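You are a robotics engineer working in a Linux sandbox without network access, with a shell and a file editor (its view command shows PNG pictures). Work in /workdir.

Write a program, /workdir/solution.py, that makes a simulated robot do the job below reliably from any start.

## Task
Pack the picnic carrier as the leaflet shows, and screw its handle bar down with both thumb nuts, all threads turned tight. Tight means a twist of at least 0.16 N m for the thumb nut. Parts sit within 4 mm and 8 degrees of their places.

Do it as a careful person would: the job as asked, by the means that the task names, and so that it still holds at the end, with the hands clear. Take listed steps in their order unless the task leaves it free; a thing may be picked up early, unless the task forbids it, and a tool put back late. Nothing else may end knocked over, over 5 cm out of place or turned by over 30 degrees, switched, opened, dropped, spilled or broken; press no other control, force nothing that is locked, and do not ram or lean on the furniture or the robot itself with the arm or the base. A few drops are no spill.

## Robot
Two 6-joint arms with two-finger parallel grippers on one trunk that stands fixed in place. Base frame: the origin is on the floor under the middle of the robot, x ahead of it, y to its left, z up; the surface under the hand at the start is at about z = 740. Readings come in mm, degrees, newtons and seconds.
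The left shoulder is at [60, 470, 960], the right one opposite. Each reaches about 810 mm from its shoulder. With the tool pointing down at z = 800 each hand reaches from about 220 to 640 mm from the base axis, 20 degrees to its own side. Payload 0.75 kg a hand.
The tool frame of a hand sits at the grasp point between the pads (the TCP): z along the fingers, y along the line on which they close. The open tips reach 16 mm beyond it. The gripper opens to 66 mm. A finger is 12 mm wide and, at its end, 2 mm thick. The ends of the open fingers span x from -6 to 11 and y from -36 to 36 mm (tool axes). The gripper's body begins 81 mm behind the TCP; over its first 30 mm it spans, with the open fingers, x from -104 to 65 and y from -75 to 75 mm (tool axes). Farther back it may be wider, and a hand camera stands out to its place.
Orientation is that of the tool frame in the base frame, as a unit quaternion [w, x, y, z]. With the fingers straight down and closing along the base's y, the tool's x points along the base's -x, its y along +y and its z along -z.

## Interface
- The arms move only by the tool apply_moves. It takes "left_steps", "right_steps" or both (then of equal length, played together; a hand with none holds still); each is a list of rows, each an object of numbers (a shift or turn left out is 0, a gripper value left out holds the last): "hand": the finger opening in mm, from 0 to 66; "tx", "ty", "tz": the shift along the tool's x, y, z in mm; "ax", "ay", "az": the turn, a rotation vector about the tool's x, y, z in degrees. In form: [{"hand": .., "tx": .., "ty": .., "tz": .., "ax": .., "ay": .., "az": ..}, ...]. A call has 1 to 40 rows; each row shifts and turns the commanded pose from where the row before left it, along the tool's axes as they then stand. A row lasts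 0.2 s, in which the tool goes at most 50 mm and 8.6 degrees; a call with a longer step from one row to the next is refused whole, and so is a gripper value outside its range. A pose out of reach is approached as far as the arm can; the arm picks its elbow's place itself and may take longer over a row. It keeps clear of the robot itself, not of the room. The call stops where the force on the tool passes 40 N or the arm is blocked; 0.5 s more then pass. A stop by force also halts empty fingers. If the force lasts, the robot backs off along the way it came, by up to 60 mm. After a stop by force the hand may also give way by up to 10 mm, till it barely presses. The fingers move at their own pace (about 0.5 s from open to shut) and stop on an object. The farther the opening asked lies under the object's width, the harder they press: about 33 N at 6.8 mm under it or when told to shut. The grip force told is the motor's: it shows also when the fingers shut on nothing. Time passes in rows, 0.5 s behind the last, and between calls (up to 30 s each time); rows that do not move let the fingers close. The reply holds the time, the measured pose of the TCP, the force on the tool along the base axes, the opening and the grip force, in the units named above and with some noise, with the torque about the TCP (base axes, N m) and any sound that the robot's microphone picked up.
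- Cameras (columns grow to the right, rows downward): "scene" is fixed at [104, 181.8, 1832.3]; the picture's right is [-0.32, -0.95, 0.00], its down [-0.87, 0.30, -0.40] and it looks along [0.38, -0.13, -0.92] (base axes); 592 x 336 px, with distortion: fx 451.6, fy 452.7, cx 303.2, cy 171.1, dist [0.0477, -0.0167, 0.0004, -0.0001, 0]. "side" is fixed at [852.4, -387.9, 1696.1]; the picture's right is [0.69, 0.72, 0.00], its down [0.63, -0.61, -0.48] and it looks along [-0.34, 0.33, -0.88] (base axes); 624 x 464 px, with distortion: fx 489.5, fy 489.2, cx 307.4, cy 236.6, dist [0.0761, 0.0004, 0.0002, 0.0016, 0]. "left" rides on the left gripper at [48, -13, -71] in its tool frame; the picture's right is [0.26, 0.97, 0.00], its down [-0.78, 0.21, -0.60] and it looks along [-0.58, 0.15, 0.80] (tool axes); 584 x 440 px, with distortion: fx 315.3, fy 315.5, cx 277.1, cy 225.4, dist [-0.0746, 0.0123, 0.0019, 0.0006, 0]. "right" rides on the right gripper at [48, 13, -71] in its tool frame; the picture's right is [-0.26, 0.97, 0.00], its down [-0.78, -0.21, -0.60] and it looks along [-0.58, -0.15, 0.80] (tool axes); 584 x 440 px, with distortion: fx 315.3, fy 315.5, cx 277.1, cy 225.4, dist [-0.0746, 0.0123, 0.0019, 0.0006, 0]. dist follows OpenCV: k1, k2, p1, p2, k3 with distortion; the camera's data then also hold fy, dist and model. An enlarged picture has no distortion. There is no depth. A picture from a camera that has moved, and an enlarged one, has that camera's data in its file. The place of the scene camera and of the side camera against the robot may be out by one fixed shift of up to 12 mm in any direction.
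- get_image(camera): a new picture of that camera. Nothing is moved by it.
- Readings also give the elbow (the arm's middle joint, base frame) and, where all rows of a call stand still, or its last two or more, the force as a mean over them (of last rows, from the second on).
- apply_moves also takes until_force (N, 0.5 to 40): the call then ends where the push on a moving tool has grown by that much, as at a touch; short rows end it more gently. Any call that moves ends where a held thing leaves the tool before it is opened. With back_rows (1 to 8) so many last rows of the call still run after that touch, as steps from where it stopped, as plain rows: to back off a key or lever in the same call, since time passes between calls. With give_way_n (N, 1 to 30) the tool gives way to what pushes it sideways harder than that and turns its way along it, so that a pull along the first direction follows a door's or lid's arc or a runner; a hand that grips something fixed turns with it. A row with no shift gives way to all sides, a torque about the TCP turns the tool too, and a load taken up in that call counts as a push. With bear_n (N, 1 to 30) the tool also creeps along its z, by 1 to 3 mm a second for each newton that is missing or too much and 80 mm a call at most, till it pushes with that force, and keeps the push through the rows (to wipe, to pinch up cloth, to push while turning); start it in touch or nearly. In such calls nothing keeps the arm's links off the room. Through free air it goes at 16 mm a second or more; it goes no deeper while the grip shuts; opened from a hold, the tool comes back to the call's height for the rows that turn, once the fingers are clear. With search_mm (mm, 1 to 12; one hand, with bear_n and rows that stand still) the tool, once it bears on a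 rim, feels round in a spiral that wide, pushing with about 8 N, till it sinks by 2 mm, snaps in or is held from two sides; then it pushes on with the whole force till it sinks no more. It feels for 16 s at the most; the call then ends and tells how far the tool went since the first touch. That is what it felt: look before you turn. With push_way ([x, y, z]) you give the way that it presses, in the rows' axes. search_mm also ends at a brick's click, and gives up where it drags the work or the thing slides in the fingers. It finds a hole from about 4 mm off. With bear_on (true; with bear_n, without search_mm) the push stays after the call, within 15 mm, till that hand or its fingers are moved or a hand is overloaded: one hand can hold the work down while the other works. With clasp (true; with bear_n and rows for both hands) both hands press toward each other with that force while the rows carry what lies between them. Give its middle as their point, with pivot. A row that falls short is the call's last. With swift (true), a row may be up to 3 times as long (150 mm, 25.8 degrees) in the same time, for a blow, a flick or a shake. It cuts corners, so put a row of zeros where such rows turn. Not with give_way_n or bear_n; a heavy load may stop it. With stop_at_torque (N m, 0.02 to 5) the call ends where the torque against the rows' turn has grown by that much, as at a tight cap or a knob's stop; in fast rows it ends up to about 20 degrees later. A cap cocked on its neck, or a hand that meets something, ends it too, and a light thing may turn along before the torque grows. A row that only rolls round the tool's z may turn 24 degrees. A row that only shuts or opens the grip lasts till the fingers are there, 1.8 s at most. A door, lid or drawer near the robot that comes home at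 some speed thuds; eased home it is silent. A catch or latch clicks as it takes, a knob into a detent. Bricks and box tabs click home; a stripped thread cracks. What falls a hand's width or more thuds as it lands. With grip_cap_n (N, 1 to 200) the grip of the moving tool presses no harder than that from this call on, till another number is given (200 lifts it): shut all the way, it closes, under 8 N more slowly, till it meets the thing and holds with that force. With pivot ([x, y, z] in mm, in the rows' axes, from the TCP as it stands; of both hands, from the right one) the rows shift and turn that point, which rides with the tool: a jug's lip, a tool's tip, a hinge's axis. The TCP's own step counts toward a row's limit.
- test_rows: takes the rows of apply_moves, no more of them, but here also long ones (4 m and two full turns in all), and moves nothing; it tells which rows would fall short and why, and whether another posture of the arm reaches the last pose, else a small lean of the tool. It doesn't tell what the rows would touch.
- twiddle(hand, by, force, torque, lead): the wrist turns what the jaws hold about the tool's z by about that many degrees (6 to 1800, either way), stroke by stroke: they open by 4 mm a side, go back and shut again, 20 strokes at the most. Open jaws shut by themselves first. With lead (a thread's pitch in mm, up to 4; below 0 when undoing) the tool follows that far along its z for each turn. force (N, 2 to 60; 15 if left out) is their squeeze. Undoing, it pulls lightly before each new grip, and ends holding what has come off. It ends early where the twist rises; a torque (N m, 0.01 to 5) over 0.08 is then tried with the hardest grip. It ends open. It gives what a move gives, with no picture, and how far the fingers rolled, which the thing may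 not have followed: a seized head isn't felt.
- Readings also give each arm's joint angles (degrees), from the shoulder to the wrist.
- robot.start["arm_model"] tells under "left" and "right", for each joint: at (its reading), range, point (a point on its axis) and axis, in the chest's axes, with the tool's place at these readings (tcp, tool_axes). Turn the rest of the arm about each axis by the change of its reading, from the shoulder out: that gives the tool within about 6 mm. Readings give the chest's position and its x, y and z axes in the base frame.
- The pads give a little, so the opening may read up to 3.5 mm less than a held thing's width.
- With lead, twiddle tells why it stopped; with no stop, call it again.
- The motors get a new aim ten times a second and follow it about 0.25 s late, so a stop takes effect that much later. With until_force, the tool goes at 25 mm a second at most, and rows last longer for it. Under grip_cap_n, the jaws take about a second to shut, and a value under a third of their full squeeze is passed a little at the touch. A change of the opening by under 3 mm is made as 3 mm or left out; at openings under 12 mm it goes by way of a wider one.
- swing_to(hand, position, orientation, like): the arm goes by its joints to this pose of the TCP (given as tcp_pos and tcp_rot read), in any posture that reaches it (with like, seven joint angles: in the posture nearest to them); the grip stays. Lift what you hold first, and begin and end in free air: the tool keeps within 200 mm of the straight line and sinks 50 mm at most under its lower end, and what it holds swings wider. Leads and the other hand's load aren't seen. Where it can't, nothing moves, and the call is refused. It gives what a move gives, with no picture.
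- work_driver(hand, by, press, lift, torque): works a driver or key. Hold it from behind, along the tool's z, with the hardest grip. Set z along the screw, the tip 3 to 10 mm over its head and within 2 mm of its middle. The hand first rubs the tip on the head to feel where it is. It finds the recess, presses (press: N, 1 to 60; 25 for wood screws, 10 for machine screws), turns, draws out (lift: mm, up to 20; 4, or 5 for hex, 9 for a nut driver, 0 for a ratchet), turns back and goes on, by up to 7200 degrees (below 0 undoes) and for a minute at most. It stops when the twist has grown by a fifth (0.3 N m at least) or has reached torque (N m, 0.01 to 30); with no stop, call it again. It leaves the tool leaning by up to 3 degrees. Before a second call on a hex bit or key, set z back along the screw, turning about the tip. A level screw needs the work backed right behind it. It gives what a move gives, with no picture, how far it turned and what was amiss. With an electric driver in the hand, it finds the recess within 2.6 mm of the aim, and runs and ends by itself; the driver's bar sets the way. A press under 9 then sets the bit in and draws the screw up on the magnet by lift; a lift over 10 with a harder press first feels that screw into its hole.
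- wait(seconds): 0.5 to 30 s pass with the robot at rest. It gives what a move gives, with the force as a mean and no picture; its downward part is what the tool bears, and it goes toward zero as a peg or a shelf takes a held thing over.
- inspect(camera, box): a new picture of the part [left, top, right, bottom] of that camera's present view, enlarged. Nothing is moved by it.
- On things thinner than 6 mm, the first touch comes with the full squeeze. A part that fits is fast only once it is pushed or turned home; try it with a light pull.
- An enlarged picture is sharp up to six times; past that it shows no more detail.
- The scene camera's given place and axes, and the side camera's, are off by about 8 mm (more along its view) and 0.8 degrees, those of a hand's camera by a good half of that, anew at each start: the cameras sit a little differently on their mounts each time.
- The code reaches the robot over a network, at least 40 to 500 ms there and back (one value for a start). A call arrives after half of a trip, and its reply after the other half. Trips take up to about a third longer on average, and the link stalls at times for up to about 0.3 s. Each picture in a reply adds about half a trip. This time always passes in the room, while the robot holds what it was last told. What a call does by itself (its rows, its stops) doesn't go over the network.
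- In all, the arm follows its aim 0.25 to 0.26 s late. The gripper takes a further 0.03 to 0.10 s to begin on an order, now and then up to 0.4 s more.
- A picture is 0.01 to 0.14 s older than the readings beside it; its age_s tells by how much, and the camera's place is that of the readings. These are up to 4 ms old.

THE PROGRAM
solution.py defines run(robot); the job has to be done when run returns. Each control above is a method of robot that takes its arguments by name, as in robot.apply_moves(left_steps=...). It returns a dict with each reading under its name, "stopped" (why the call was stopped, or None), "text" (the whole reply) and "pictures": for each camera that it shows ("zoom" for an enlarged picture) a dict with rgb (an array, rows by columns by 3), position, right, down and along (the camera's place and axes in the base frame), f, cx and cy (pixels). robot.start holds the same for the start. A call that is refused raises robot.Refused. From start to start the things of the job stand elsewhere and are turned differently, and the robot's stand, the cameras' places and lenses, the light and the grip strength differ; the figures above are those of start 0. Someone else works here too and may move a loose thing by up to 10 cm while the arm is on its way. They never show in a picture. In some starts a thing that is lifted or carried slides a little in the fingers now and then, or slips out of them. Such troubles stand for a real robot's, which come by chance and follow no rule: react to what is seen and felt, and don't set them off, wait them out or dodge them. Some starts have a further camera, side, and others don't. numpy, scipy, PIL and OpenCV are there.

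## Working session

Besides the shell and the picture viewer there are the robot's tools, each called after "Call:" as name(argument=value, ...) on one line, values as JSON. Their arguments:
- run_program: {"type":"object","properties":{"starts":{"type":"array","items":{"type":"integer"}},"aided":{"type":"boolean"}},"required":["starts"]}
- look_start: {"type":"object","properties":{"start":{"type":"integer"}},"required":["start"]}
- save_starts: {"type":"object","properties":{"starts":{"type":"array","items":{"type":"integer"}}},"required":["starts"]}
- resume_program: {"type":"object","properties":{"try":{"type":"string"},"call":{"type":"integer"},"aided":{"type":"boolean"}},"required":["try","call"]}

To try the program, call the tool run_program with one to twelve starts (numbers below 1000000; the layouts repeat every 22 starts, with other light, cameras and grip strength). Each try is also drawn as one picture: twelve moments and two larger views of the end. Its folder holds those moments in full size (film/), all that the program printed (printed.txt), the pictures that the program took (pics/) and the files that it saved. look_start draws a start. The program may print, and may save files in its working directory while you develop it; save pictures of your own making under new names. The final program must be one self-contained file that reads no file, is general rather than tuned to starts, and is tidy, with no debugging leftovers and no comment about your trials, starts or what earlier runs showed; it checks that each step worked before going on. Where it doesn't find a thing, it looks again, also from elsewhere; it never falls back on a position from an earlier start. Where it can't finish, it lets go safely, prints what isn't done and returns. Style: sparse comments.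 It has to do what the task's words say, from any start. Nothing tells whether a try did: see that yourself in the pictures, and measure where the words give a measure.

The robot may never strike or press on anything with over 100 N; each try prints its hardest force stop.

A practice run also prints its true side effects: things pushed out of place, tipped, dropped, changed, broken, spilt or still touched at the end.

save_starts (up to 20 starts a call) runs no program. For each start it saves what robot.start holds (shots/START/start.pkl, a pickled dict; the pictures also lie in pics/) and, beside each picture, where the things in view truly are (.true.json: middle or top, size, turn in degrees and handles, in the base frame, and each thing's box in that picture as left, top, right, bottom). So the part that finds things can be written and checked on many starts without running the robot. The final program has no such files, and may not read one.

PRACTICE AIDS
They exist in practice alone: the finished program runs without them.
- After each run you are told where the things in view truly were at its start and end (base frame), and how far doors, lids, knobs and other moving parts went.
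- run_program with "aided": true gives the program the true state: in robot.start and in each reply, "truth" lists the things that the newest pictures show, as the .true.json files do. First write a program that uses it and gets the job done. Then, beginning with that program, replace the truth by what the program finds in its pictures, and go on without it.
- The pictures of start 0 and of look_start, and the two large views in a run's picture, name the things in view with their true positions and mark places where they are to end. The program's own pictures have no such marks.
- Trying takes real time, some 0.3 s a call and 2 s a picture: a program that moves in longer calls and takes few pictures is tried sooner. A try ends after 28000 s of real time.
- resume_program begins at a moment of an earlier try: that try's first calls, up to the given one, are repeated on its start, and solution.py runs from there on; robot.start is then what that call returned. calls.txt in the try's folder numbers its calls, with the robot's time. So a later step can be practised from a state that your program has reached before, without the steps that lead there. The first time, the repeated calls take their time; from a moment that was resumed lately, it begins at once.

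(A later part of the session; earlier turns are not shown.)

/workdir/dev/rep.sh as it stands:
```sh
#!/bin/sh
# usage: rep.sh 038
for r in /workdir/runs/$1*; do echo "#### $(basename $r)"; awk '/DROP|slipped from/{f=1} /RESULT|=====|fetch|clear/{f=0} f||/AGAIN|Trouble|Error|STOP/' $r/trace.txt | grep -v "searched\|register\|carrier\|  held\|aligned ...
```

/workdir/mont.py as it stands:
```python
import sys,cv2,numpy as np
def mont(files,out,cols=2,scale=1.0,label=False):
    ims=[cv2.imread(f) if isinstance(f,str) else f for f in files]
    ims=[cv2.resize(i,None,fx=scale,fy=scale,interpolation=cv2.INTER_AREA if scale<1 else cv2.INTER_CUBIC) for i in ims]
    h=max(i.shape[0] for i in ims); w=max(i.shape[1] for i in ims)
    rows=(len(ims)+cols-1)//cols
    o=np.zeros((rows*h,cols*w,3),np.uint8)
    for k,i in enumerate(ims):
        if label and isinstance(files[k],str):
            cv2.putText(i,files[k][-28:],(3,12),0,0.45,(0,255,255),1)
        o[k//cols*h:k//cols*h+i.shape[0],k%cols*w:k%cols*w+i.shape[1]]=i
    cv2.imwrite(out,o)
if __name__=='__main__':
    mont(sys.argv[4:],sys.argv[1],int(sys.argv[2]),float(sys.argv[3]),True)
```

```bash
cd /workdir && cat src/c_vision.py src/c_wfinder.py
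```

```text
class View:
    """A picture, its lens, its camera's pose T and the bodies (shape, pose, margin) known to stand in it."""

    def __init__(self, picture, T=None, bodies=()):
        u, _, v = np.linalg.svd(np.c_[picture['right'], picture['down'], picture['along']])
        self.told = pose(picture['position'], u @ v)
        self.T, self.bodies = self.told if T is None else T, list(bodies)
        self.rgb = picture['rgb'].astype(np.float32)
        self.size = np.array(self.rgb.shape[1::-1])
        self.f = np.array([picture['f'], picture.get('fy', picture['f'])])
        self.middle, self.lens = np.array([picture['cx'], picture['cy']]), picture.get('dist', np.zeros(5))

    def pixels(self, P):
        Q = put(inv(self.T), P)
        x, y = (Q[..., k] / np.maximum(Q[..., 2], 1.0) for k in (0, 1))
        k1, k2, p1, p2 = self.lens[:4]
        r = np.minimum(x * x + y * y, 2.5)
        k = 1 + k1 * r + k2 * r * r
        bent = np.stack([x * k + 2 * p1 * x * y + p2 * (r + 2 * x * x), y * k + p1 * (r + 2 * y * y) + 2 * p2 * x * y], -1)
        return self.middle + self.f * bent

    def inside(self, uv, border=3):
        return ((uv > border) & (uv < self.size - 1 - border)).all(-1)

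    def box_round(self, P):
        """A part of the picture, in its own proportions, that holds the points."""
        uv = self.pixels(P)
        size = self.size * np.clip((np.ptp(uv, axis=0) / self.size).max(), 1 / 6, 1)
        corner = np.clip((uv.min(0) + uv.max(0) - size) / 2, 0, self.size - size)
        return np.r_[corner, corner + size]

    def colours(self, uv):
        uv = np.float32(uv)
        return cv2.remap(self.rgb, uv[..., 0], uv[..., 1], cv2.INTER_LINEAR, borderMode=cv2.BORDER_REPLICATE)

    def unhidden(self, P, bodies):
        eye, clear = self.T[:3, 3], np.ones(len(P), bool)
        D, far = unit(eye - P), norm(eye - P, axis=1)
        for shape, T, margin in bodies:
            if clear.any():
                clear[clear] = shape.hit(put(inv(T), (P + 0.3 * D)[clear]), D[clear] @ T[:3, :3], margin) > far[clear]
        return clear

    def outline(self, shape, T, spacing=4.0):
        """Points and directions, in the shape's axes, of the edges that would show."""
        eye = put(inv(T), self.T[:3, 3])
        P, D, rim = shape.edges(eye, max(0.8, spacing * norm(eye) / self.f[0]))
        keep = self.inside(self.pixels(put(T, P)))
        keep[keep] = self.unhidden(put(T, P[keep]), [(shape, T, -0.15)] + self.bodies)
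        return P[keep], D[keep], rim[keep]

    def across(self, T, P, D):
        uv = self.pixels(put(T, P))
        along = unit(self.pixels(put(T, P + 0.05 * D)) - uv)
        return uv, np.c_[-along[:, 1], along[:, 0]]

    def slopes(self, uv, n, reach):
        """The colour's rate of change on lines across the edges, every half pixel."""
        s, along = np.arange(-reach, reach + 0.01, 0.5), np.c_[n[:, 1], -n[:, 0]]
        line = sum(self.colours((uv + k * along)[:, None] + s[:, None] * n[:, None]) for k in (-1.5, 0, 1.5)) / 3
        return s, 2 * norm(gaussian_filter1d(line, 1.4, axis=1, order=1), axis=2)

    def nearest_edges(self, uv, n, reach):
        s, g = self.slopes(uv, n, reach + 2)
        mid = g[:, 1:-1]
        merit = np.where((mid > g[:, 2:]) & (mid >= g[:, :-2]), mid / (mid + 10), 0) * np.exp(-1.28 * (s[1:-1] / reach) ** 2)
        i, k = np.arange(len(g)), merit.argmax(1)
        a, b, c = g[i, k], g[i, k + 1], g[i, k + 2]
        return s[k + 1] + 0.25 * (a - c) / np.minimum(a - 2 * b + c, -1e-6), np.where(merit[i, k] > 0, b * b / (b * b + 64), 0)

    def rates(self, T, P, uv, n):
        """How the edges move across themselves as T is nudged."""
        W = put(T, P)
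        moves = list(np.eye(3)) + [np.cross(axis, W - T[:3, 3]) * np.pi / 180 for axis in np.eye(3)]
        return np.array([((self.pixels(W + 1e-3 * d) - uv) * n).sum(1) * 1e3 for d in moves]).T


def photograph(robot, camera, box=None):
    if box is None:
        return View(robot.get_image(camera=camera)['pictures'][camera])
    return View(robot.inspect(camera=camera, box=[int(b) for b in box])['pictures']['zoom'])


WIDE = (16, 12, 8, 6, 4, 3, 2, 2, 2)


class Fit:
    """A pose found by laying a shape's edges on those of one or more pictures."""

    def __init__(self, sights, T, doubt, prior=None, reaches=(8, 6, 4, 3, 2, 2)):
        prior = T if prior is None else prior
        trust = np.diag(1 / np.square(doubt)) if np.ndim(doubt) == 1 else np.linalg.inv(doubt)
        self.T, self.score, self.count, self.information, self.doubt = T, 0.0, 0, np.zeros((6, 6)), np.linalg.inv(trust)
        for k, reach in enumerate(reaches):
            if k % 3 == 0:
                edges = [(view, *view.outline(shape, T)[:2]) for view, shape in sights]
                edges = [e for e in edges if len(e[1])]
            if sum(len(e[1]) for e in edges) < 10:
                return
            found = []
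            for view, P, D in edges:
                uv, n = view.across(T, P, D)
                found.append(np.c_[view.rates(T, P, uv, n), np.transpose(view.nearest_edges(uv, n, reach))])
            found = np.vstack(found)
            J, miss, strength, x = found[:, :6], found[:, 6], found[:, 7], np.zeros(6)
            for _ in range(4):
                w = 0.2 * strength / (1 + ((miss - J @ x) / (reach / 4)) ** 2) ** 2
                self.information = J.T @ (J * w[:, None])
                x = np.linalg.solve(self.information + trust, J.T @ (w * miss) - trust @ offset(T, prior))
            T = nudged(T, x)
        self.T, self.count = T, len(miss)
        self.score = float(np.mean(strength * np.exp(-((miss - J @ x) ** 2))))
        self.doubt = np.linalg.inv(self.information + trust)


def slide(view, shape, T, radius, axes, count=1):
    """The best shifts of T within the radius (mm) in the plane of two axes."""
    P, D, _ = view.outline(shape, T, 6)
    if len(P) < 10:
        return []
    uv, n = view.across(T, P, D)
    rate = view.rates(T, P, uv, n)[:, :3] @ np.transpose(axes)
    step = max(1.5 / np.percentile(norm(rate, axis=1), 90), radius / 40)
    s = np.arange(-(radius // step), radius // step + 1) * step
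    grid = np.stack(np.meshgrid(s, s), -1)
    moved = rate @ grid.reshape(-1, 2).T
    where, g = view.slopes(uv, n, np.ceil(np.abs(moved).max()) + 1)
    g = gaussian_filter1d(g / (g + 10), 2, axis=1)
    merit = np.take_along_axis(g, np.round(2 * (moved - where[0])).astype(int), 1).mean(0).reshape(grid.shape[:2])
    merit *= 1 - 0.1 * (norm(grid, axis=2) / radius) ** 2
    peaks = np.argwhere(merit == maximum_filter(merit, 5))
    peaks = sorted(peaks, key=lambda p: -merit[p[0], p[1]])[:count]
    return [(merit[i, j], shifted(T, grid[i, j] @ axes)) for i, j in peaks]


def locate(view, shape, T, radius, doubt, yaws=(0,), axes=(X, Y), tries=2):
    """The best fit near T."""
    starts = [s for yaw in yaws for s in slide(view, shape, nudged(T, np.r_[0, 0, 0, Z * yaw]), radius, np.array(axes), tries)]
    starts = [s[1] for s in sorted(starts, key=lambda s: -s[0])[:tries]] or [T]
    return max((Fit([(view, shape)], start, doubt) for start in starts), key=lambda fit: fit.score)


def mosaic(wide, views):
    """Enlarged parts of a wide view as one view, exposed alike."""
    whole, f = copy.copy(views[0]), views[0].f[0]
    whole.middle = np.max([view.middle * f / view.f for view in views], 0)
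    whole.size = (whole.middle + np.max([(view.size - view.middle) * f / view.f for view in views], 0)).astype(int) - 1
    whole.rgb = np.zeros((*whole.size[::-1], 3), np.float32)
    for view in views:
        k, uv = f / view.f[0], np.mgrid[0.1:0.9:20j, 0.1:0.9:20j].T * view.size
        rays = put(wide.T, 1e3 * np.dstack([(uv - view.middle) / view.f, np.ones((20, 20))]))
        gain = np.float32(np.median((wide.colours(wide.pixels(rays)) + 1) / (view.colours(uv) + 1), (0, 1)))
        cv2.warpAffine(view.rgb * gain, np.c_[k * np.eye(2), whole.middle - k * view.middle], tuple(whole.size), whole.rgb,
                       borderMode=cv2.BORDER_TRANSPARENT)
    return whole


def grid(low, high, step):
    """Points on the table."""
    return np.mgrid[low[0]:high[0]:step, low[1]:high[1]:step, TABLE:TABLE + 1].reshape(3, -1).T


def tones(rgb):
    L = np.log(rgb + 8)
    return np.stack([L.mean(-1), L[..., 0] - L[..., 1], L[..., 2] - L[..., 1]], -1)


def sample(image, uv, outside):
    u, v = np.moveaxis(np.round(uv).astype(int), -1, 0)
    inside = (u >= 0) & (u < image.shape[1]) & (v >= 0) & (v < image.shape[0])
    return np.where(inside, image[v * inside, u * inside], outside)


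class Finder:
    """Looks for things in a view by their colours and edges."""

    def __init__(self, view):
        self.view, self.maps = view, {}
        P = grid(*DESK, 10)
        P = P[view.inside(view.pixels(P))]
        u, v = view.pixels(P[view.unhidden(P, view.bodies)]).astype(int).T
        seen = tones(view.rgb[v, u])
        self.wood = np.median(np.vstack([WOOD] * 5 + [seen[(np.abs(seen - WOOD) < [0.7, 0.15, 0.2]).all(1)]]), 0)

    def likeness(self, colour, rgb):
        seen = tones(rgb) - np.float32(self.wood)
        return np.max([weight * np.exp(-0.25 * (((seen - middle) / spread) ** 2).sum(-1))
                       for weight, (middle, spread) in zip((1, 0.7, 0.7), np.float32(COLOURS[colour]))], 0)

    def paint(self, thing, T):
        """How well the colours agree with the thing standing at T."""
        agree = []
        for colour, P in thing.marks.items():
            P = put(T, P)
            P = P[self.view.inside(self.view.pixels(P))]
            P = P[self.view.unhidden(P, self.view.bodies)]
            if len(P):
                agree.append(self.likeness(colour, self.view.colours(self.view.pixels(P)[None])[0]).mean())
        return np.mean(agree) if agree else 0.0

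    def map(self, key, slack):
        """Where a colour, or an edge across one of six directions, shows within slack pixels."""
        if (key, slack) not in self.maps:
            rgb = cv2.GaussianBlur(self.view.rgb, None, 0.9)
            if key in COLOURS:
                merit = self.likeness(key, rgb)
            else:
                gy, gx = np.gradient(rgb, axis=(0, 1))
                c, s = np.float32([np.cos(key * np.pi / 6), np.sin(key * np.pi / 6)])
                merit = np.maximum(norm(c * gx + s * gy, axis=2) - norm(c * gy - s * gx, axis=2), 0)
                merit /= merit + 6
            self.maps[key, slack] = cv2.GaussianBlur(cv2.dilate(merit, np.ones((2 * slack + 1,) * 2)), None, 0.3 + slack / 2)
        return self.maps[key, slack]

    def candidates(self, thing, stance, low, high, yaws=None, ground=None):
        """Rough poses in this stance, each with its likeness, on the table or at the heights that ground tells."""
        if yaws is None and abs(stance[2, 2]) > 0.5:
            yaws = np.arange(0, thing.shape.period or 1, 6 if thing.shape.period == 90 else 4)
        view, radius = self.view, max(thing.radius, stance[0, 2] * thing.height / 2)
        step = np.clip(radius / 12, 2.5, 9)
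        spots = grid(low, high, step)
        if ground:
            spots[:, 2] = ground(spots)
        spots = spots[view.inside(view.pixels(spots), -0.1 * view.size[0])]
        if not len(spots):
            return []
        slack = int(round(0.6 * step * view.f[0] / np.median(norm(spots - view.T[:3, 3], axis=1))))
        found = []
        for yaw in range(0, 360, 10) if yaws is None else yaws:
            T = level((0, 0, 0), yaw) @ stance
            paint = np.mean([sample(self.map(colour, slack), view.pixels(spots[:, None] + put(T, P)), 0.4).mean(1)
                             for colour, P in thing.marks.items()], 0)
            found.append(np.c_[spots, np.full(len(spots), yaw), paint][paint > 0.45])
        found = np.vstack(found)
        found = found[found[:, 4] > 0.7 * found[:, 4].max(initial=0)]
        cells = np.unique(np.c_[found[:, :2] // 90, found[:, 3]], axis=0, return_inverse=True)[1].ravel()
        for cell in range(cells.max(initial=-1) + 1):
            rows = found[cells == cell]
            middle = rows[:, :3].mean(0)
            T = level(middle, rows[0, 3]) @ stance
            P, D, _ = thing.shape.edges(put(inv(T), view.T[:3, 3]), max(radius / 8, 4))
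            keep = view.unhidden(put(T, P), [(thing.shape, T, -0.15)])
            n = view.across(T, P[keep], D[keep])[1]
            ways = np.round(np.arctan2(n[:, 1], n[:, 0]) * 6 / np.pi).astype(int) % 6
            uv = view.pixels(rows[:, None, :3] + put(T, P[keep]) - middle)
            found[cells == cell, 4] *= sum(sample(self.map(k, slack), uv[:, ways == k], 0.3).sum(1) for k in range(6)) / max(len(n), 1)
        best = []
        while len(found) and len(best) < 6:
            row = found[found[:, 4].argmax()]
            best.append((row[4], level(row[:3], row[3]) @ stance))
            found = found[(norm(found[:, :2] - row[:2], axis=1) > radius / 2) | (np.abs(wrap(found[:, 3] - row[3])) > 30)]
        return best

    def rate(self, thing, fit, expected=False):
        """Give the fit its merit. Where the thing is expected, its edges count even in poor light."""
        bare = copy.copy(self.view)
        bare.bodies, bare.size = [], bare.size * 10
        fit.shown = fit.count / max(len(bare.outline(thing.shape, fit.T)[0]), 1)
        fit.merit = fit.score * max(self.paint(thing, fit.T), 0.5 * expected) * min(fit.shown / 0.6, 1)
        return fit

    def fits(self, thing, starts, doubt):
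        fits = [self.rate(thing, Fit([(self.view, thing.shape)], T, doubt, None, WIDE)) for _, T in starts]
        return sorted(fits, key=lambda fit: -fit.merit)

    def find(self, thing, low, high, doubt, yaws=None, allowed=lambda T: True):
        """The best fit of the thing resting on the table, or None."""
        starts = [start for S in stances(thing.kind)[:3 if thing.shaken else 1] for start in self.candidates(thing, S, low, high, yaws)]
        return next((fit for fit in self.fits(thing, starts, doubt) if fit.merit > 0.2 and allowed(fit.T)), None)

    def adrift(self, thing, low, high, ground):
        """Fits of the thing lying anyhow, on others or leaning on them, the best first."""
        starts = []
        for S in stances(thing.kind):
            ways = range(0, 360, 60) if abs(S[2, 2]) > 0.5 else (90, 270)
            middle = pose(Z * thing.height / 2)
            S = shifted(S, -put(S, middle[:3, 3]) * [1, 1, 0])
            leans = [S] + [S @ middle @ pose(R=turn(22 * spin(2, float(way)) @ X)) @ inv(middle) for way in ways]
            starts += sorted((start for lean in leans for start in self.candidates(thing, lean, low, high, None, ground)),
                             key=lambda start: -start[0])[:16]
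        return self.fits(thing, starts, ADRIFT)


def consensus(finders, thing, start):
    """The merit and the pose of a fit in several views at once. Each view is allowed its own small error."""
    T = Fit([(finder.view, thing.shape) for finder in finders], start, ADRIFT, None, WIDE).T
    fits = [finder.rate(thing, Fit([(finder.view, thing.shape)], T, np.full(6, 0.5), None, WIDE[4:])) for finder in finders]
    consensus.fits = fits #D
    return sum(fit.merit for fit in fits) / max(sum(min(fit.shown / 0.6, 1) for fit in fits), 2), T
```

```bash
cd /workdir && sh dev/rep.sh 042; python3 dev/acc.py 042
```

```text
#### 042_start46
653 STOP right stopped in row 17 (right hand): the torque grew by the amount asked; the commanded pose is now the measured on
745 STOP right stopped in row 15 (right hand): the torque grew by the amount asked; the commanded pose is now the measured on
#### 042_start52
337 AGAIN the pink tier is no longer under the hand
354 AGAIN the pink tier stands elsewhere
741 STOP left stopped in row 16 (left hand): the torque grew by the amount asked; the commanded pose is now the measured one
838 STOP right stopped in row 18 (right hand): the torque grew by the amount asked; the commanded pose is now the measured on
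#### 042_start53
346 AGAIN the pink tier stands elsewhere
739 STOP right stopped in row 4 (right hand): the torque grew by the amount asked; the commanded pose is now the measured one
855 STOP left stopped in row 15 (left hand): the torque grew by the amount asked; the commanded pose is now the measured one
#### 042_start54
294 AGAIN the white tier does not sit right
448 AGAIN the shaker has slid too far in the fingers
452 AGAIN the shaker has swung in the fingers
487 AGAIN the shaker has slid too far in the fingers
490 STOP right stopped in row 19 (right hand): the held thing left the tool; the commanded pose is now the measured one
490 AGAIN the shaker slipped from the hand
511   study shaker 0.37 [ 548.07 -111.4   756.58] 90.12
511 put right shaker 90.00 13.35 1 110.00
534 put right shaker 90.00 2.89 0 48.00
565 EXAMINED lid 0.58 [ 0.05 -0.54  0.8   0.08  0.06 -0.49]
826 STOP left stopped in row 16 (left hand): the torque grew by the amount asked; the commanded pose is now the measured one
942 STOP right stopped in row 14 (right hand): the torque grew by the amount asked; the commanded pose is now the measured on
#### 042_start55
97 STOP left stopped in row 6 (left hand): the held thing left the tool; the commanded pose is now the measured one
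97 AGAIN the nut slipped from the hand
118   study nut 0.21 [ 364.11 -181.46  739.5 ] 0.39
654 STOP right stopped in row 16 (right hand): the torque grew by the amount asked; the commanded pose is now the measured on
768 STOP left stopped in row 16 (left hand): the torque grew by the amount asked; the commanded pose is now the measured one
#### 042_start56
164 STOP left stopped in row 9 (left hand): the held thing left the tool; the commanded pose is now the measured one
164 AGAIN the nut slipped from the hand
186   study nut 0.24 [373.   -29.71 741.19] 4.75
381 STOP left stopped in row 6 (left hand): the held thing left the tool; the commanded pose is now the measured one
381 AGAIN the lid slipped from the hand
402   study lid 0.68 [399.82 351.93 740.17] 0.30
411 EXAMINED pink tier 0.53 [ 0.12 -0.03  0.09  0.17  0.11 -0.05]
734 STOP right stopped in row 16 (right hand): the torque grew by the amount asked; the commanded pose is now the measured on
843 STOP left stopped in row 14 (left hand): the torque grew by the amount asked; the commanded pose is now the measured one
#### 042_start57
144 AGAIN the divider is no longer under the hand
159 AGAIN the divider stands elsewhere
#### 042_start58
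143 AGAIN the nut is no longer under the hand
146 AGAIN the nut is not as it was
402 AGAIN the shaker has slid too far in the fingers
413 AGAIN the shaker is not as it was
648 STOP right stopped in row 8 (right hand): the held thing left the tool; the commanded pose is now the measured one
648 AGAIN the bar slipped from the hand
669   study bar 0.51 [ 517.35 -325.45  739.49] 0.70
680 EXAMINED lid 0.62 [ 0.07  0.01  0.56 -0.06 -0.31 -0.08]
803 STOP left stopped in row 17 (left hand): the torque grew by the amount asked; the commanded pose is now the measured one
899 STOP right stopped in row 15 (right hand): the torque grew by the amount asked; the commanded pose is now the measured on
#### 042_start59
465 STOP right stopped in row 6 (right hand): the held thing left the tool; the commanded pose is now the measured one
465 AGAIN the bar slipped from the hand
487   study bar 0.51 [ 441.33 -413.93  739.9 ] 0.68
498 EXAMINED lid 0.68 [0.01 0.27 0.28 0.24 0.2  0.04]
618 STOP right stopped in row 15 (right hand): the torque grew by the amount asked; the commanded pose is now the measured on
733 STOP left stopped in row 15 (left hand): the torque grew by the amount asked; the commanded pose is now the measured one
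#### 042_start60
581 STOP left stopped in row 15 (left hand): the torque grew by the amount asked; the commanded pose is now the measured one
688 STOP right stopped in row 16 (right hand): the torque grew by the amount asked; the commanded pose is now the measured on
#### 042_start61
278 AGAIN the lid stands elsewhere
615 STOP right stopped in row 16 (right hand): the torque grew by the amount asked; the commanded pose is now the measured on
722 STOP left stopped in row 15 (left hand): the torque grew by the amount asked; the commanded pose is now the measured one
#### 042_start62
== 042_start46
green tier  true   0.6   0.8 | 1.0| yaw   0.6 tilt 0 z 778.0   est   0.1  -0.2
white tier  true  -0.2   0.3 | 0.4| yaw  -0.4 tilt 0 z 820.0   est  -0.4   0.7
pink tier   true   0.6   0.8 | 1.0| yaw   0.6 tilt 0 z 862.0   est   0.4   0.9
divider     true   0.6   0.8 | 1.0| yaw   0.6 tilt 0 z 778.0   est   0.3  -0.0
lid         true   0.1   1.7 | 1.7| yaw   0.6 tilt 0 z 895.0   est  -0.2   0.7
flask       true  -0.1  -0.4 | 0.5| yaw   0.0 tilt 0 z 812.0   est  -0.2  -0.3
cup         true   1.1   1.4 | 1.8| yaw   0.0 tilt 0 z 864.0   est   0.8   1.5
flask       true   0.2  -0.2 | 0.3| yaw   0.0 tilt 0 z 812.0   est  -0.1  -0.3
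cup         true  -0.2  -1.6 | 1.6| yaw   0.0 tilt 0 z 864.0   est  -0.5  -0.7
shaker      true   1.0   0.1 | 1.0| yaw   0.0 tilt 0 z 794.0   est   0.6   0.4
bar         true   1.0   1.0 | 1.4| yaw   0.6 tilt 0 z 938.0   est  -0.3   0.3
== 042_start52
green tier  true   0.1  -1.0 | 1.0| yaw   0.0 tilt 0 z 778.0   est  -0.6   0.1
white tier  true   0.1  -1.0 | 1.0| yaw   0.0 tilt 0 z 820.0   est  -0.5  -1.4
pink tier   true   0.1  -1.0 | 1.0| yaw   0.0 tilt 0 z 862.0   est   0.1  -1.7
divider     true   0.1   0.0 | 0.1| yaw   0.0 tilt 0 z 778.0   est  -1.6   0.6
lid         true   0.1  -1.0 | 1.0| yaw   0.0 tilt 0 z 895.0   est   0.2  -0.4
flask       true  -0.0  -0.1 | 0.1| yaw   0.0 tilt 0 z 812.0   est  -0.0  -0.7
cup         true   1.0   1.1 | 1.5| yaw   0.0 tilt 0 z 864.0   est   0.4   0.2
flask       true   0.0  -0.9 | 0.9| yaw   0.0 tilt 0 z 812.0   est   0.3  -0.5
cup         true  -0.0   0.9 | 0.9| yaw   0.0 tilt 0 z 864.0   est  -0.1   0.1
shaker      true  -1.0   0.0 | 1.0| yaw   0.0 tilt 0 z 794.0   est  -0.9   0.1
bar         true   1.0   1.0 | 1.4| yaw   0.0 tilt 0 z 938.0   est   1.1   0.7
== 042_start53
green tier  true   0.1  -0.2 | 0.3| yaw   0.0 tilt 0 z 778.0   est  -0.6  -0.7
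white tier  true   0.1  -0.2 | 0.3| yaw   0.0 tilt 0 z 820.0   est   0.4   0.5
pink tier   true   0.2   0.8 | 0.8| yaw   0.0 tilt 0 z 862.0   est  -0.1  -0.5
divider     true   1.2   0.8 | 1.4| yaw   0.0 tilt 0 z 778.0   est   0.6   0.6
lid         true   0.2   0.8 | 0.8| yaw   0.0 tilt 0 z 895.0   est   0.7  -0.2
flask       true   0.5   0.3 | 0.5| yaw   0.0 tilt 0 z 812.0   est   1.0   0.2
cup         true  -1.4   0.2 | 1.4| yaw   0.0 tilt 0 z 864.0   est  -0.9  -0.4
flask       true  -0.4   0.2 | 0.5| yaw   0.0 tilt 0 z 812.0   est   0.3   0.3
cup         true   0.5   1.3 | 1.3| yaw   0.0 tilt 0 z 864.0   est  -0.1  -0.6
shaker      true  -1.0   0.5 | 1.1| yaw   0.0 tilt 0 z 794.0   est   0.0   0.1
bar         true  -1.0   1.0 | 1.4| yaw   0.0 tilt 0 z 938.0   est  -0.1   0.9
== 042_start54
green tier  true  -0.1   0.5 | 0.5| yaw   0.0 tilt 0 z 778.0   est  -0.3  -0.1
white tier  true   0.8   0.2 | 0.9| yaw   0.0 tilt 0 z 820.0   est  -0.3   0.4
pink tier   true   0.6  -0.8 | 1.0| yaw   0.0 tilt 0 z 862.0   est  -0.0  -0.3
lid         true   0.6  -0.8 | 1.0| yaw   0.0 tilt 0 z 895.0   est  -0.2  -0.5
flask       true  -0.4   0.8 | 0.9| yaw   0.0 tilt 0 z 812.0   est  -0.3   0.6
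cup         true  -0.7  -0.1 | 0.7| yaw   0.0 tilt 0 z 864.0   est  -1.2   0.5
flask       true   0.3  -0.5 | 0.6| yaw   0.0 tilt 0 z 812.0   est  -0.3  -0.0
cup         true   1.5   0.2 | 1.5| yaw   0.0 tilt 0 z 864.0   est   1.0   0.6
shaker      true   0.7  -0.2 | 0.7| yaw   0.0 tilt 0 z 794.0   est   0.1  -0.4
bar         true   1.9  -0.5 | 2.0| yaw   0.0 tilt 0 z 938.0   est   0.1  -0.9
== 042_start55
green tier  true   1.2  -0.9 | 1.4| yaw   0.2 tilt 0 z 778.0   est   0.6   0.5
white tier  true   1.1   0.1 | 1.2| yaw   0.2 tilt 0 z 820.0   est   0.6  -0.2
pink tier   true   1.1   0.1 | 1.2| yaw   0.2 tilt 0 z 862.0   est   0.8   0.5
divider     true   0.2  -0.9 | 0.9| yaw   0.2 tilt 0 z 778.0   est  -0.1  -0.1
lid         true   1.2  -0.9 | 1.4| yaw   0.2 tilt 0 z 895.0   est  -0.1  -0.4
flask       true  -0.1  -0.5 | 0.5| yaw   0.0 tilt 0 z 812.0   est   0.5  -0.9
cup         true   0.1  -0.4 | 0.4| yaw   0.0 tilt 0 z 864.0   est  -0.0  -0.0
flask       true   0.1  -0.4 | 0.4| yaw   0.0 tilt 0 z 812.0   est   0.6  -0.6
cup         true  -0.1  -0.5 | 0.5| yaw   0.0 tilt 0 z 864.0   est   0.5  -0.2
shaker      true   0.0  -0.3 | 0.3| yaw   0.0 tilt 0 z 794.0   est   0.5   0.0
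bar         true   1.0  -0.7 | 1.2| yaw   0.2 tilt 0 z 938.0   est   0.3   0.1
== 042_start56
green tier  true   0.1   0.7 | 0.7| yaw   0.2 tilt 0 z 778.0   est   0.7   0.1
white tier  true   1.1   0.7 | 1.3| yaw   0.2 tilt 0 z 820.0   est  -0.3   0.2
pink tier   true   1.1   0.7 | 1.3| yaw   0.2 tilt 0 z 862.0   est   0.8   0.3
divider     true   0.1   1.7 | 1.7| yaw   0.2 tilt 0 z 778.0   est   1.7   1.4
lid         true   1.1   0.7 | 1.3| yaw   0.2 tilt 0 z 895.0   est   0.1   0.2
flask       true  -0.7  -0.4 | 0.8| yaw   0.0 tilt 0 z 812.0   est  -0.3   0.0
cup         true   0.3  -0.4 | 0.5| yaw   0.0 tilt 0 z 864.0   est   0.9  -0.8
flask       true   0.7   0.7 | 1.0| yaw   0.0 tilt 0 z 812.0   est   1.0   0.1
cup         true  -0.3   0.7 | 0.8| yaw   0.0 tilt 0 z 864.0   est  -0.6  -0.7
shaker      true  -1.0   0.6 | 1.1| yaw   0.0 tilt 0 z 794.0   est   0.4   0.1
bar         true  -1.0   0.6 | 1.2| yaw   0.2 tilt 0 z 938.0   est   0.5   0.1
== 042_start57
green tier  true   0.5   0.0 | 0.5| yaw   0.0 tilt 0 z 778.0   est  -0.5  -0.5
white tier  true -180.5 -268.7 |323.7| yaw  -8.0 tilt 0 z 763.0   est   0.0   0.0
pink tier   true -189.0  31.1 |191.6| yaw -45.0 tilt 0 z 763.0   est   0.0   0.0
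divider     true  41.5 169.7 |174.7| yaw -45.0 tilt 0 z 755.0   est   0.0   0.0
lid         true -56.1 -151.3 |161.4| yaw   9.0 tilt 0 z 754.0   est   0.0   0.0
flask       true -100.7 254.0 |273.3| yaw   0.0 tilt 0 z 798.0   est   0.0   0.0
cup         true 101.5  90.0 |135.6| yaw   0.0 tilt 0 z 754.0   est   0.0   0.0
flask       true 199.1  58.9 |207.6| yaw   0.0 tilt 0 z 798.0   est   0.0   0.0
cup         true  35.7 434.3 |435.8| yaw   0.0 tilt 0 z 754.0   est   0.0   0.0
shaker      true 212.3 235.5 |317.1| yaw   0.0 tilt 0 z 780.0   est   0.0   0.0
bar         true 269.4 388.2 |472.5| yaw   7.0 tilt 0 z 765.0   est   0.0   0.0
== 042_start58
green tier  true   0.1  -0.2 | 0.2| yaw  -0.4 tilt 0 z 778.0   est  -0.0   0.5
white tier  true   0.1  -0.2 | 0.2| yaw  -0.4 tilt 0 z 820.0   est  -0.4  -0.3
pink tier   true   0.8  -1.4 | 1.6| yaw  -0.4 tilt 0 z 862.0   est  -0.4  -0.1
divider     true   0.1  -0.2 | 0.2| yaw   0.6 tilt 0 z 778.0   est   0.5   0.1
lid         true   1.7  -1.7 | 2.4| yaw  -0.4 tilt 0 z 895.0   est  -0.3   0.1
flask       true   0.5  -0.4 | 0.6| yaw   0.0 tilt 0 z 812.0   est   0.7  -0.8
cup         true   1.1  -0.3 | 1.1| yaw   0.0 tilt 0 z 864.0   est   0.8   0.1
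flask       true   0.4   0.9 | 1.0| yaw   0.0 tilt 0 z 812.0   est   0.3   0.5
cup         true   0.9  -2.6 | 2.8| yaw   0.0 tilt 0 z 864.0   est   0.2  -1.3
shaker      true   0.9  -0.1 | 0.9| yaw   0.0 tilt 0 z 794.0   est  -0.0  -0.4
bar         true   0.5  -0.8 | 0.9| yaw  -0.4 tilt 0 z 938.0   est   0.2   0.7
== 042_start59
green tier  true   0.1   0.2 | 0.2| yaw  -0.4 tilt 0 z 778.0   est   0.5  -0.3
white tier  true   0.0   1.2 | 1.2| yaw  -0.4 tilt 0 z 820.0   est  -0.5  -0.1
pink tier   true   0.0   2.2 | 2.2| yaw  -0.4 tilt 0 z 862.0   est  -0.7   0.3
divider     true   0.0   1.2 | 1.2| yaw  -0.4 tilt 0 z 778.0   est   0.1  -0.0
lid         true  -0.0   3.2 | 3.2| yaw  -0.4 tilt 0 z 895.0   est  -0.2  -0.1
flask       true   0.6   0.6 | 0.8| yaw   0.0 tilt 0 z 812.0   est   0.0   0.2
cup         true  -0.5   1.5 | 1.6| yaw   0.0 tilt 0 z 864.0   est   0.7  -0.3
flask       true   0.5   0.5 | 0.7| yaw   0.0 tilt 0 z 812.0   est   1.1   0.2
cup         true   0.4   2.5 | 2.5| yaw   0.0 tilt 0 z 864.0   est  -0.3   0.3
shaker      true  -0.9   0.5 | 1.0| yaw   0.0 tilt 0 z 794.0   est  -0.5   0.5
bar         true  -0.0   0.3 | 0.3| yaw  -0.4 tilt 0 z 938.0   est   1.1   0.0
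== 042_start60
green tier  true  -0.1   0.2 | 0.2| yaw  -0.3 tilt 0 z 778.0   est   0.5   0.6
white tier  true  -0.1   0.2 | 0.2| yaw  -0.3 tilt 0 z 820.0   est   0.1   0.4
pink tier   true  -0.1   0.2 | 0.2| yaw  -0.3 tilt 0 z 862.0   est  -0.6   0.1
divider     true   0.9   0.0 | 0.9| yaw  -0.3 tilt 0 z 778.0   est   0.4   0.9
lid         true  -0.1   0.2 | 0.2| yaw  -0.3 tilt 0 z 895.0   est  -0.1   0.3
flask       true  -0.0   0.3 | 0.3| yaw   0.0 tilt 0 z 812.0   est   0.7   0.6
cup         true   0.5  -0.5 | 0.7| yaw   0.0 tilt 0 z 864.0   est   0.8   0.2
flask       true  -0.4  -0.2 | 0.5| yaw   0.0 tilt 0 z 812.0   est  -0.2  -0.3
cup         true  -0.3  -0.6 | 0.7| yaw   0.0 tilt 0 z 864.0   est   0.5   0.8
shaker      true   0.3  -0.7 | 0.8| yaw   0.0 tilt 0 z 794.0   est  -0.3  -0.5
bar         true  -1.1  -0.4 | 1.2| yaw  -0.3 tilt 0 z 938.0   est  -0.3   1.2
== 042_start61
green tier  true   0.1   0.3 | 0.3| yaw   0.7 tilt 0 z 778.0   est   0.3   0.1
white tier  true   1.1   0.3 | 1.2| yaw   0.7 tilt 0 z 820.0   est   0.9   0.4
pink tier   true   0.1   0.3 | 0.3| yaw   0.7 tilt 0 z 862.0   est  -0.2   0.3
divider     true   1.1   1.3 | 1.7| yaw  -0.3 tilt 0 z 778.0   est   1.3   1.0
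lid         true   0.1   0.3 | 0.3| yaw   0.7 tilt 0 z 895.0   est  -0.0  -0.9
flask       true   1.0   0.0 | 1.0| yaw   0.0 tilt 0 z 812.0   est   1.4  -0.2
cup         true   0.0   1.0 | 1.0| yaw   0.0 tilt 0 z 864.0   est   0.3   0.4
flask       true  -0.0   0.1 | 0.1| yaw   0.0 tilt 0 z 812.0   est   0.5  -0.4
cup         true  -0.0   1.1 | 1.1| yaw   0.0 tilt 0 z 864.0   est  -0.5   0.9
shaker      true   0.0   0.3 | 0.3| yaw   0.0 tilt 0 z 794.0   est   0.0  -0.3
bar         true   1.0  -0.3 | 1.1| yaw  -0.3 tilt 0 z 938.0   est  -0.4   0.4Traceback (most recent call last):
  File "/workdir/dev/acc.py", line 11, in <module>
    t=final(run)
  File "/workdir/dev/acc.py", line 4, in final
    L=pickle.load(open(run+'/log.pkl','rb'))
                  ~~~~^^^^^^^^^^^^^^^^^^^^^
FileNotFoundError: [Errno 2] No such file or directory: '/workdir/runs/042_start62/log.pkl'
```

```bash
cd /workdir && cat /sys/fs/cgroup/memory.max /sys/fs/cgroup/memory.peak /sys/fs/cgroup/memory.events 2>&1; free -m; nproc; dmesg 2>/dev/null | tail -5; cat runs/042_start62/printed.txt; ls -la --time-style=full-iso runs/042_start62 runs/042_start61/o0046*; cat runs/042_start62/trace.txt | tail -18 | cut -c1-150; ps aux --sort=-rss | head -8 | cut -c1-200; df -h /workdir /tmp /dev/shm
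```

```text
cat: /sys/fs/cgroup/memory.max: No such file or directory
cat: /sys/fs/cgroup/memory.peak: No such file or directory
cat: /sys/fs/cgroup/memory.events: No such file or directory
               total        used        free      shared  buff/cache   available
Mem:            3984         362        3300          13         560        3622
Swap:              0           0           0
2
-rw-r--r-- 1 agent agent 270170 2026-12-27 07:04:39.913406436 +0000 runs/042_start61/o0046_2reg.jpg
-rw-r--r-- 1 agent agent 279940 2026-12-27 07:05:37.537403974 +0000 runs/042_start61/o0046_3search.jpg

runs/042_start62:
total 1872
drwxr-xr-x   4 agent agent    4096 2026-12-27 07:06:22.593402050 +0000 .
drwxr-xr-x 109 agent agent    4096 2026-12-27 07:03:39.789409005 +0000 ..
-rw-r--r--   1 agent agent     894 1970-01-01 00:00:00.000000000 +0000 calls.txt
drwxr-xr-x   2 agent agent    4096 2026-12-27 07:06:22.185402067 +0000 film
-rw-r--r--   1 agent agent 1355489 1970-01-01 00:00:00.000000000 +0000 film.png
-rw-r--r--   1 agent agent  208628 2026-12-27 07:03:31.029115501 +0000 o0014_1search.jpg
-rw-r--r--   1 agent agent  205244 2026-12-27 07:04:52.979244666 +0000 o0046_2reg.jpg
drwxr-xr-x   2 agent agent    4096 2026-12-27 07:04:50.311765824 +0000 pics
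-rw-r--r--   1 agent agent       0 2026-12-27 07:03:15.582129074 +0000 printed.txt
-rw-r--r--   1 agent agent  118483 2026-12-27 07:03:15.285496733 +0000 solution.py
-rw-r--r--   1 agent agent    2184 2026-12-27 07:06:07.721402685 +0000 trace.txt
35 calib right 0.73 [0.77 1.27 0.94 0.04 0.02 0.04]
35 calib right 0.81 [-0.4  -0.02  0.45  0.4   0.13  0.02]
35 calib right 0.74 [0.24 0.08 1.72 0.13 0.36 0.1 ]
35 calibrated right 5 [ 1.56 -0.21  0.66 -3.19 -3.21 -0.19] [-0.36 -3.15 -4.5 ] res [0.22 0.29 0.63 0.11 0.17 0.07]
46 register 0.77 1077 [ 13.4    9.35 -12.31   0.61  -0.43  -1.44]
46 search leaflet 0.73 [819.81 -33.74 740.  ] 0.00
46 search bar 0.66 [ 467.97 -370.44  740.  ] 0.00
46 search green tier None None None
46 search white tier 0.75 [491.94 478.64 740.  ] 0.00
46 search pink tier 0.52 [580.44 213.66 740.  ] 0.00
46 search lid 0.70 [351.37 277.18 740.  ] 0.00
46 search divider 0.58 [ 324.84 -211.37  740.  ] 0.00
46 search flask 0.43 [ 491.94 -198.05  740.  ] 0.00
46 search flask 0.29 [646.43  84.48 740.  ] 0.00
46 search cup 0.47 [632.38 -86.81 740.  ] 0.00
46 search cup 0.44 [ 499.76 -102.09  740.  ] 0.00
46 search nut 0.52 [417.66 -99.07 740.  ] 0.00
46 search nut 0.51 [283.57 -84.6  740.  ] 0.00
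USER       PID %CPU %MEM    VSZ   RSS TTY      STAT START   TIME COMMAND
root         1  0.5  0.3  67284 14888 ?        S<Ll Dec26   2:43 /process_api --firecracker-init --addr 0.0.0.0:2024 --max-ws-buffer-size 32768 --block-local-connections --log-vsock-port 5002 --contro
agent    11342  0.0  0.1   7112  4212 ?        R    07:26   0:00 ps aux --sort=-rss
agent      445  0.0  0.0   6296  3788 ?        Ss   Dec26   0:00 bash /dev/fd/3
agent    11329  0.0  0.0   6296  3528 ?        S    07:26   0:00 bash /dev/fd/3
agent    11344  0.0  0.0   7696  3388 ?        S    07:26   0:00 cut -c1-200
agent    11330  0.0  0.0   6036  3232 ?        S    07:26   0:00 bash /dev/fd/3
Filesystem      Size  Used Avail Use% Mounted on
/dev/vda        252G   11G   71G  13% /
/dev/vda        252G   11G   71G  13% /
tmpfs           3.9G     0  3.9G   0% /dev/shm
```

```bash
cd /workdir && sed -n '/^159/,$p' runs/042_start57/trace.txt | grep -v "^ \|^Trace" | cut -c1-170 | tail -32; tail -12 runs/042_start57/calls.txt
```

```text
159 spot divider 0.48 0.76 [ 56.63  59.31   0.     0.     0.   -17.15] 1.00
159 AGAIN the divider stands elsewhere
171 register 0.68 642 [ 0.51  0.28 -0.1   0.1   0.1   0.08]
171 register 0.69 702 [ 0.1  -0.19  0.68  0.04 -0.02 -0.01]
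171 register 0.68 788 [-0.5  -0.1  -0.41  0.17  0.12 -0.06]
171 EXAMINED green tier 0.59 [-0.05 -0.08 -0.03  0.01  0.16  0.03]
171 EXAMINED green tier 0.59 [-0.05 -0.08 -0.03  0.01  0.16  0.03]
171 EXAMINED green tier 0.59 [-0.05 -0.08 -0.03  0.01  0.16  0.03]
===== 171 divider real 392
171 fetch divider 3.47 0 [430.38  57.32]
174 spot divider 0.50 0.76 [ 0.24 -0.43 -0.02 -0.   -0.    0.06] 0.99
176   near divider 0.39 0.77 0.73 219 [-0.08  0.03  0.17  0.    0.01  0.03]
179 took divider right tilt 20.00 gap 2.80 [-0.49 -0.67  0.51 -0.   -0.01 -0.14] q [35. 62. 57.  1. 40. -8.]
181   held 0.72 78 [-0.68 -0.1   0.44 -0.04  0.17  0.06] gap 2.80
181   carrier 0.83 247 [-0.01 -0.57 -0.16  0.13 -0.03 -0.2 ]
184   held 0.78 78 [-0.78 -0.11  0.39 -0.09  0.31  0.1 ] gap 2.80
184   carrier 0.55 394 [ 0.5  -0.08  0.23 -0.02 -0.04  0.08]
186   aligned [-0.16  0.21 39.98  0.01  0.17 -0.23]
187   wiggled 32 [ 0.68  0.46 31.67  0.16 -0.46  0.23]
189   held 0.44 24 [-0.75 -0.08  0.39 -0.12  0.31  0.05] gap 2.80
cv2.error: OpenCV(4.12.0) /io/opencv/modules/imgproc/src/imgwarp.cpp:1713: error: (-215:Assertion failed) dst.cols < SHRT_MAX && dst.rows < SHRT_MAX && src.cols < SHRT_MA

193   held 0.72 78 [-0.85 -0.1   0.24 -0.28  0.57  0.2 ] gap 2.80
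195   down [ 2.01 -1.52 -0.08  0.02 -0.21 -0.15]
200 spot divider 0.71 0.82 [ 1.54 -1.59 -0.06  0.    0.01  0.1 ] 1.00
190 381.7 s apply_moves
191 382.6 s swing_to
192 387.0 s apply_moves
193 387.1 s get_image
194 388.6 s apply_moves
195 390.3 s apply_moves
196 391.1 s apply_moves
197 392.3 s apply_moves
198 394.1 s apply_moves
199 395.5 s apply_moves
200 395.7 s get_image
201 400.9 s apply_moves
```

```bash
cd /workdir && ls runs/042_start57/o018*; python3 mont.py /tmp/m.png 2 1 runs/042_start57/o0184_*carrier.jpg runs/042_start57/o0189_*held.jpg; cat dev/n1.py dev/off.py
```

```text
runs/042_start57/o0181_5held.jpg
runs/042_start57/o0181_6carrier.jpg
runs/042_start57/o0184_7held.jpg
runs/042_start57/o0184_8carrier.jpg
runs/042_start57/o0189_9held.jpg
exec(open('/workdir/dev/off.py').read())
def load(run,k=-1):
    st=pickle.load(open(sorted(glob.glob(f'/workdir/runs/{run}/cp*.pkl'))[k],'rb'))
    class R: start={}
    job=restore(R(),st); JOB[:]=[job]; return job
def trace(*a,**k): print('   ',*[f'{x:.2f}' if isinstance(x,(float,np.floating)) else x for x in a])
if __name__=='__main__':
    job=load('039_start26'); cup=[p for p in job.parts if p.name=='cup' and p.seat is None][0]; print(cup.T[:3,3], job.frame.T[:2,3], yaw_of(job.frame.T))
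    for nm,pts in (('now',job.points(cup)),('none',TRUNK),('leaflet',np.vstack([TRUNK,job.leaflet.crown])),('carrier',np.vstack([TRUNK,put(job.frame.T,carrier_before('cup'))])),('station',np.vstack([TRUNK,put(level((360,-40,740),150),carrier_before('cup'))]))):
        print(nm,Reach(job.arms,'cup',cup.T,pts).taking_costs())
    j0=load('039_start26',0); c0=[p for p in j0.parts if p.name=='cup' and p.T[0,3]>550][0]; print(c0.T[:3,3]); print(Reach(j0.arms,'cup',c0.T,j0.points(c0)).taking_costs())
    print(Reach(j0.arms,'cup',c0.T,np.vstack([j0.points(c0,j0.frame),put(level((360,-40,740),150),carrier_before('cup'))])).taking_costs())
import sys,glob,pickle,os,json
os.environ['OMP_NUM_THREADS']='1'
sys.path[:0]=['/workdir']
exec(compile(''.join(open(f).read() for f in sorted(glob.glob('/workdir/src/[a-y]_*.py')))+open('/workdir/dev/main.py').read(),'/workdir/solution.py','exec'))
from mont import mont
NAME={'carrier frame':'frame','cross divider':'divider','tier lid':'lid','sake flask':'flask','sake cup':'cup','spice shaker':'shaker','handle bar':'bar','thumb nut':'nut'}
def truth_pose(t): return level([*t['centre'][:2],TABLE],t['yaw'])
def shape_of(k):
    if isinstance(k,list): return Group([(shape_of(s),T) for s,T in k])
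    if isinstance(k,float): return finger_shape(round(k,1))
    return SHAPES[k] if k in SHAPES else Shape(HAND) if k=='hand' else Shape([FOREARM])
def shots_of(run):
    out=pickle.load(open(glob.glob(f'/workdir/runs/{run}*/shots.pkl')[0],'rb'))
    for s in out:
        v=View.__new__(View); v.__dict__.update(s['view']); v.bodies=[(shape_of(k),T,m) for k,T,m in s['bodies']]
        s['get']=lambda v=v:(lambda w:(setattr(w,'rgb',cv2.imdecode(w.jpg,1).astype(np.float32)),w)[1])(copy.copy(v))
    return out
def plots(cells,cols,xl,yl,size=(300,230),out='/tmp/m.png'):
    ims=[]
    for title,series in cells:
        im=np.full((size[1],size[0],3),255,np.uint8)
        f=lambda x,y:(int((x-xl[0])/(xl[1]-xl[0])*size[0]),int((yl[1]-y)/(yl[1]-yl[0])*size[1]))
        for g in np.arange(-4,4.1,.5): cv2.line(im,f(xl[0],g),f(xl[1],g),(0,0,0) if g==0 else (215,215,215)); cv2.line(im,f(g,yl[0]),f(g,yl[1]),(0,0,0) if g==0 else (215,215,215))
        for xs,ys,col in series:
            for x,y in zip(xs,ys): cv2.circle(im,f(x,y),1,col,-1)
        cv2.putText(im,title,(3,14),0,.45,(0,0,0)); cv2.rectangle(im,(0,0),(size[0]-1,size[1]-1),(0,0,0)); ims.append(im)
    cv2.imwrite(out,np.vstack([np.hstack(ims[i:i+cols]) for i in range(0,len(ims),cols)]))
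```

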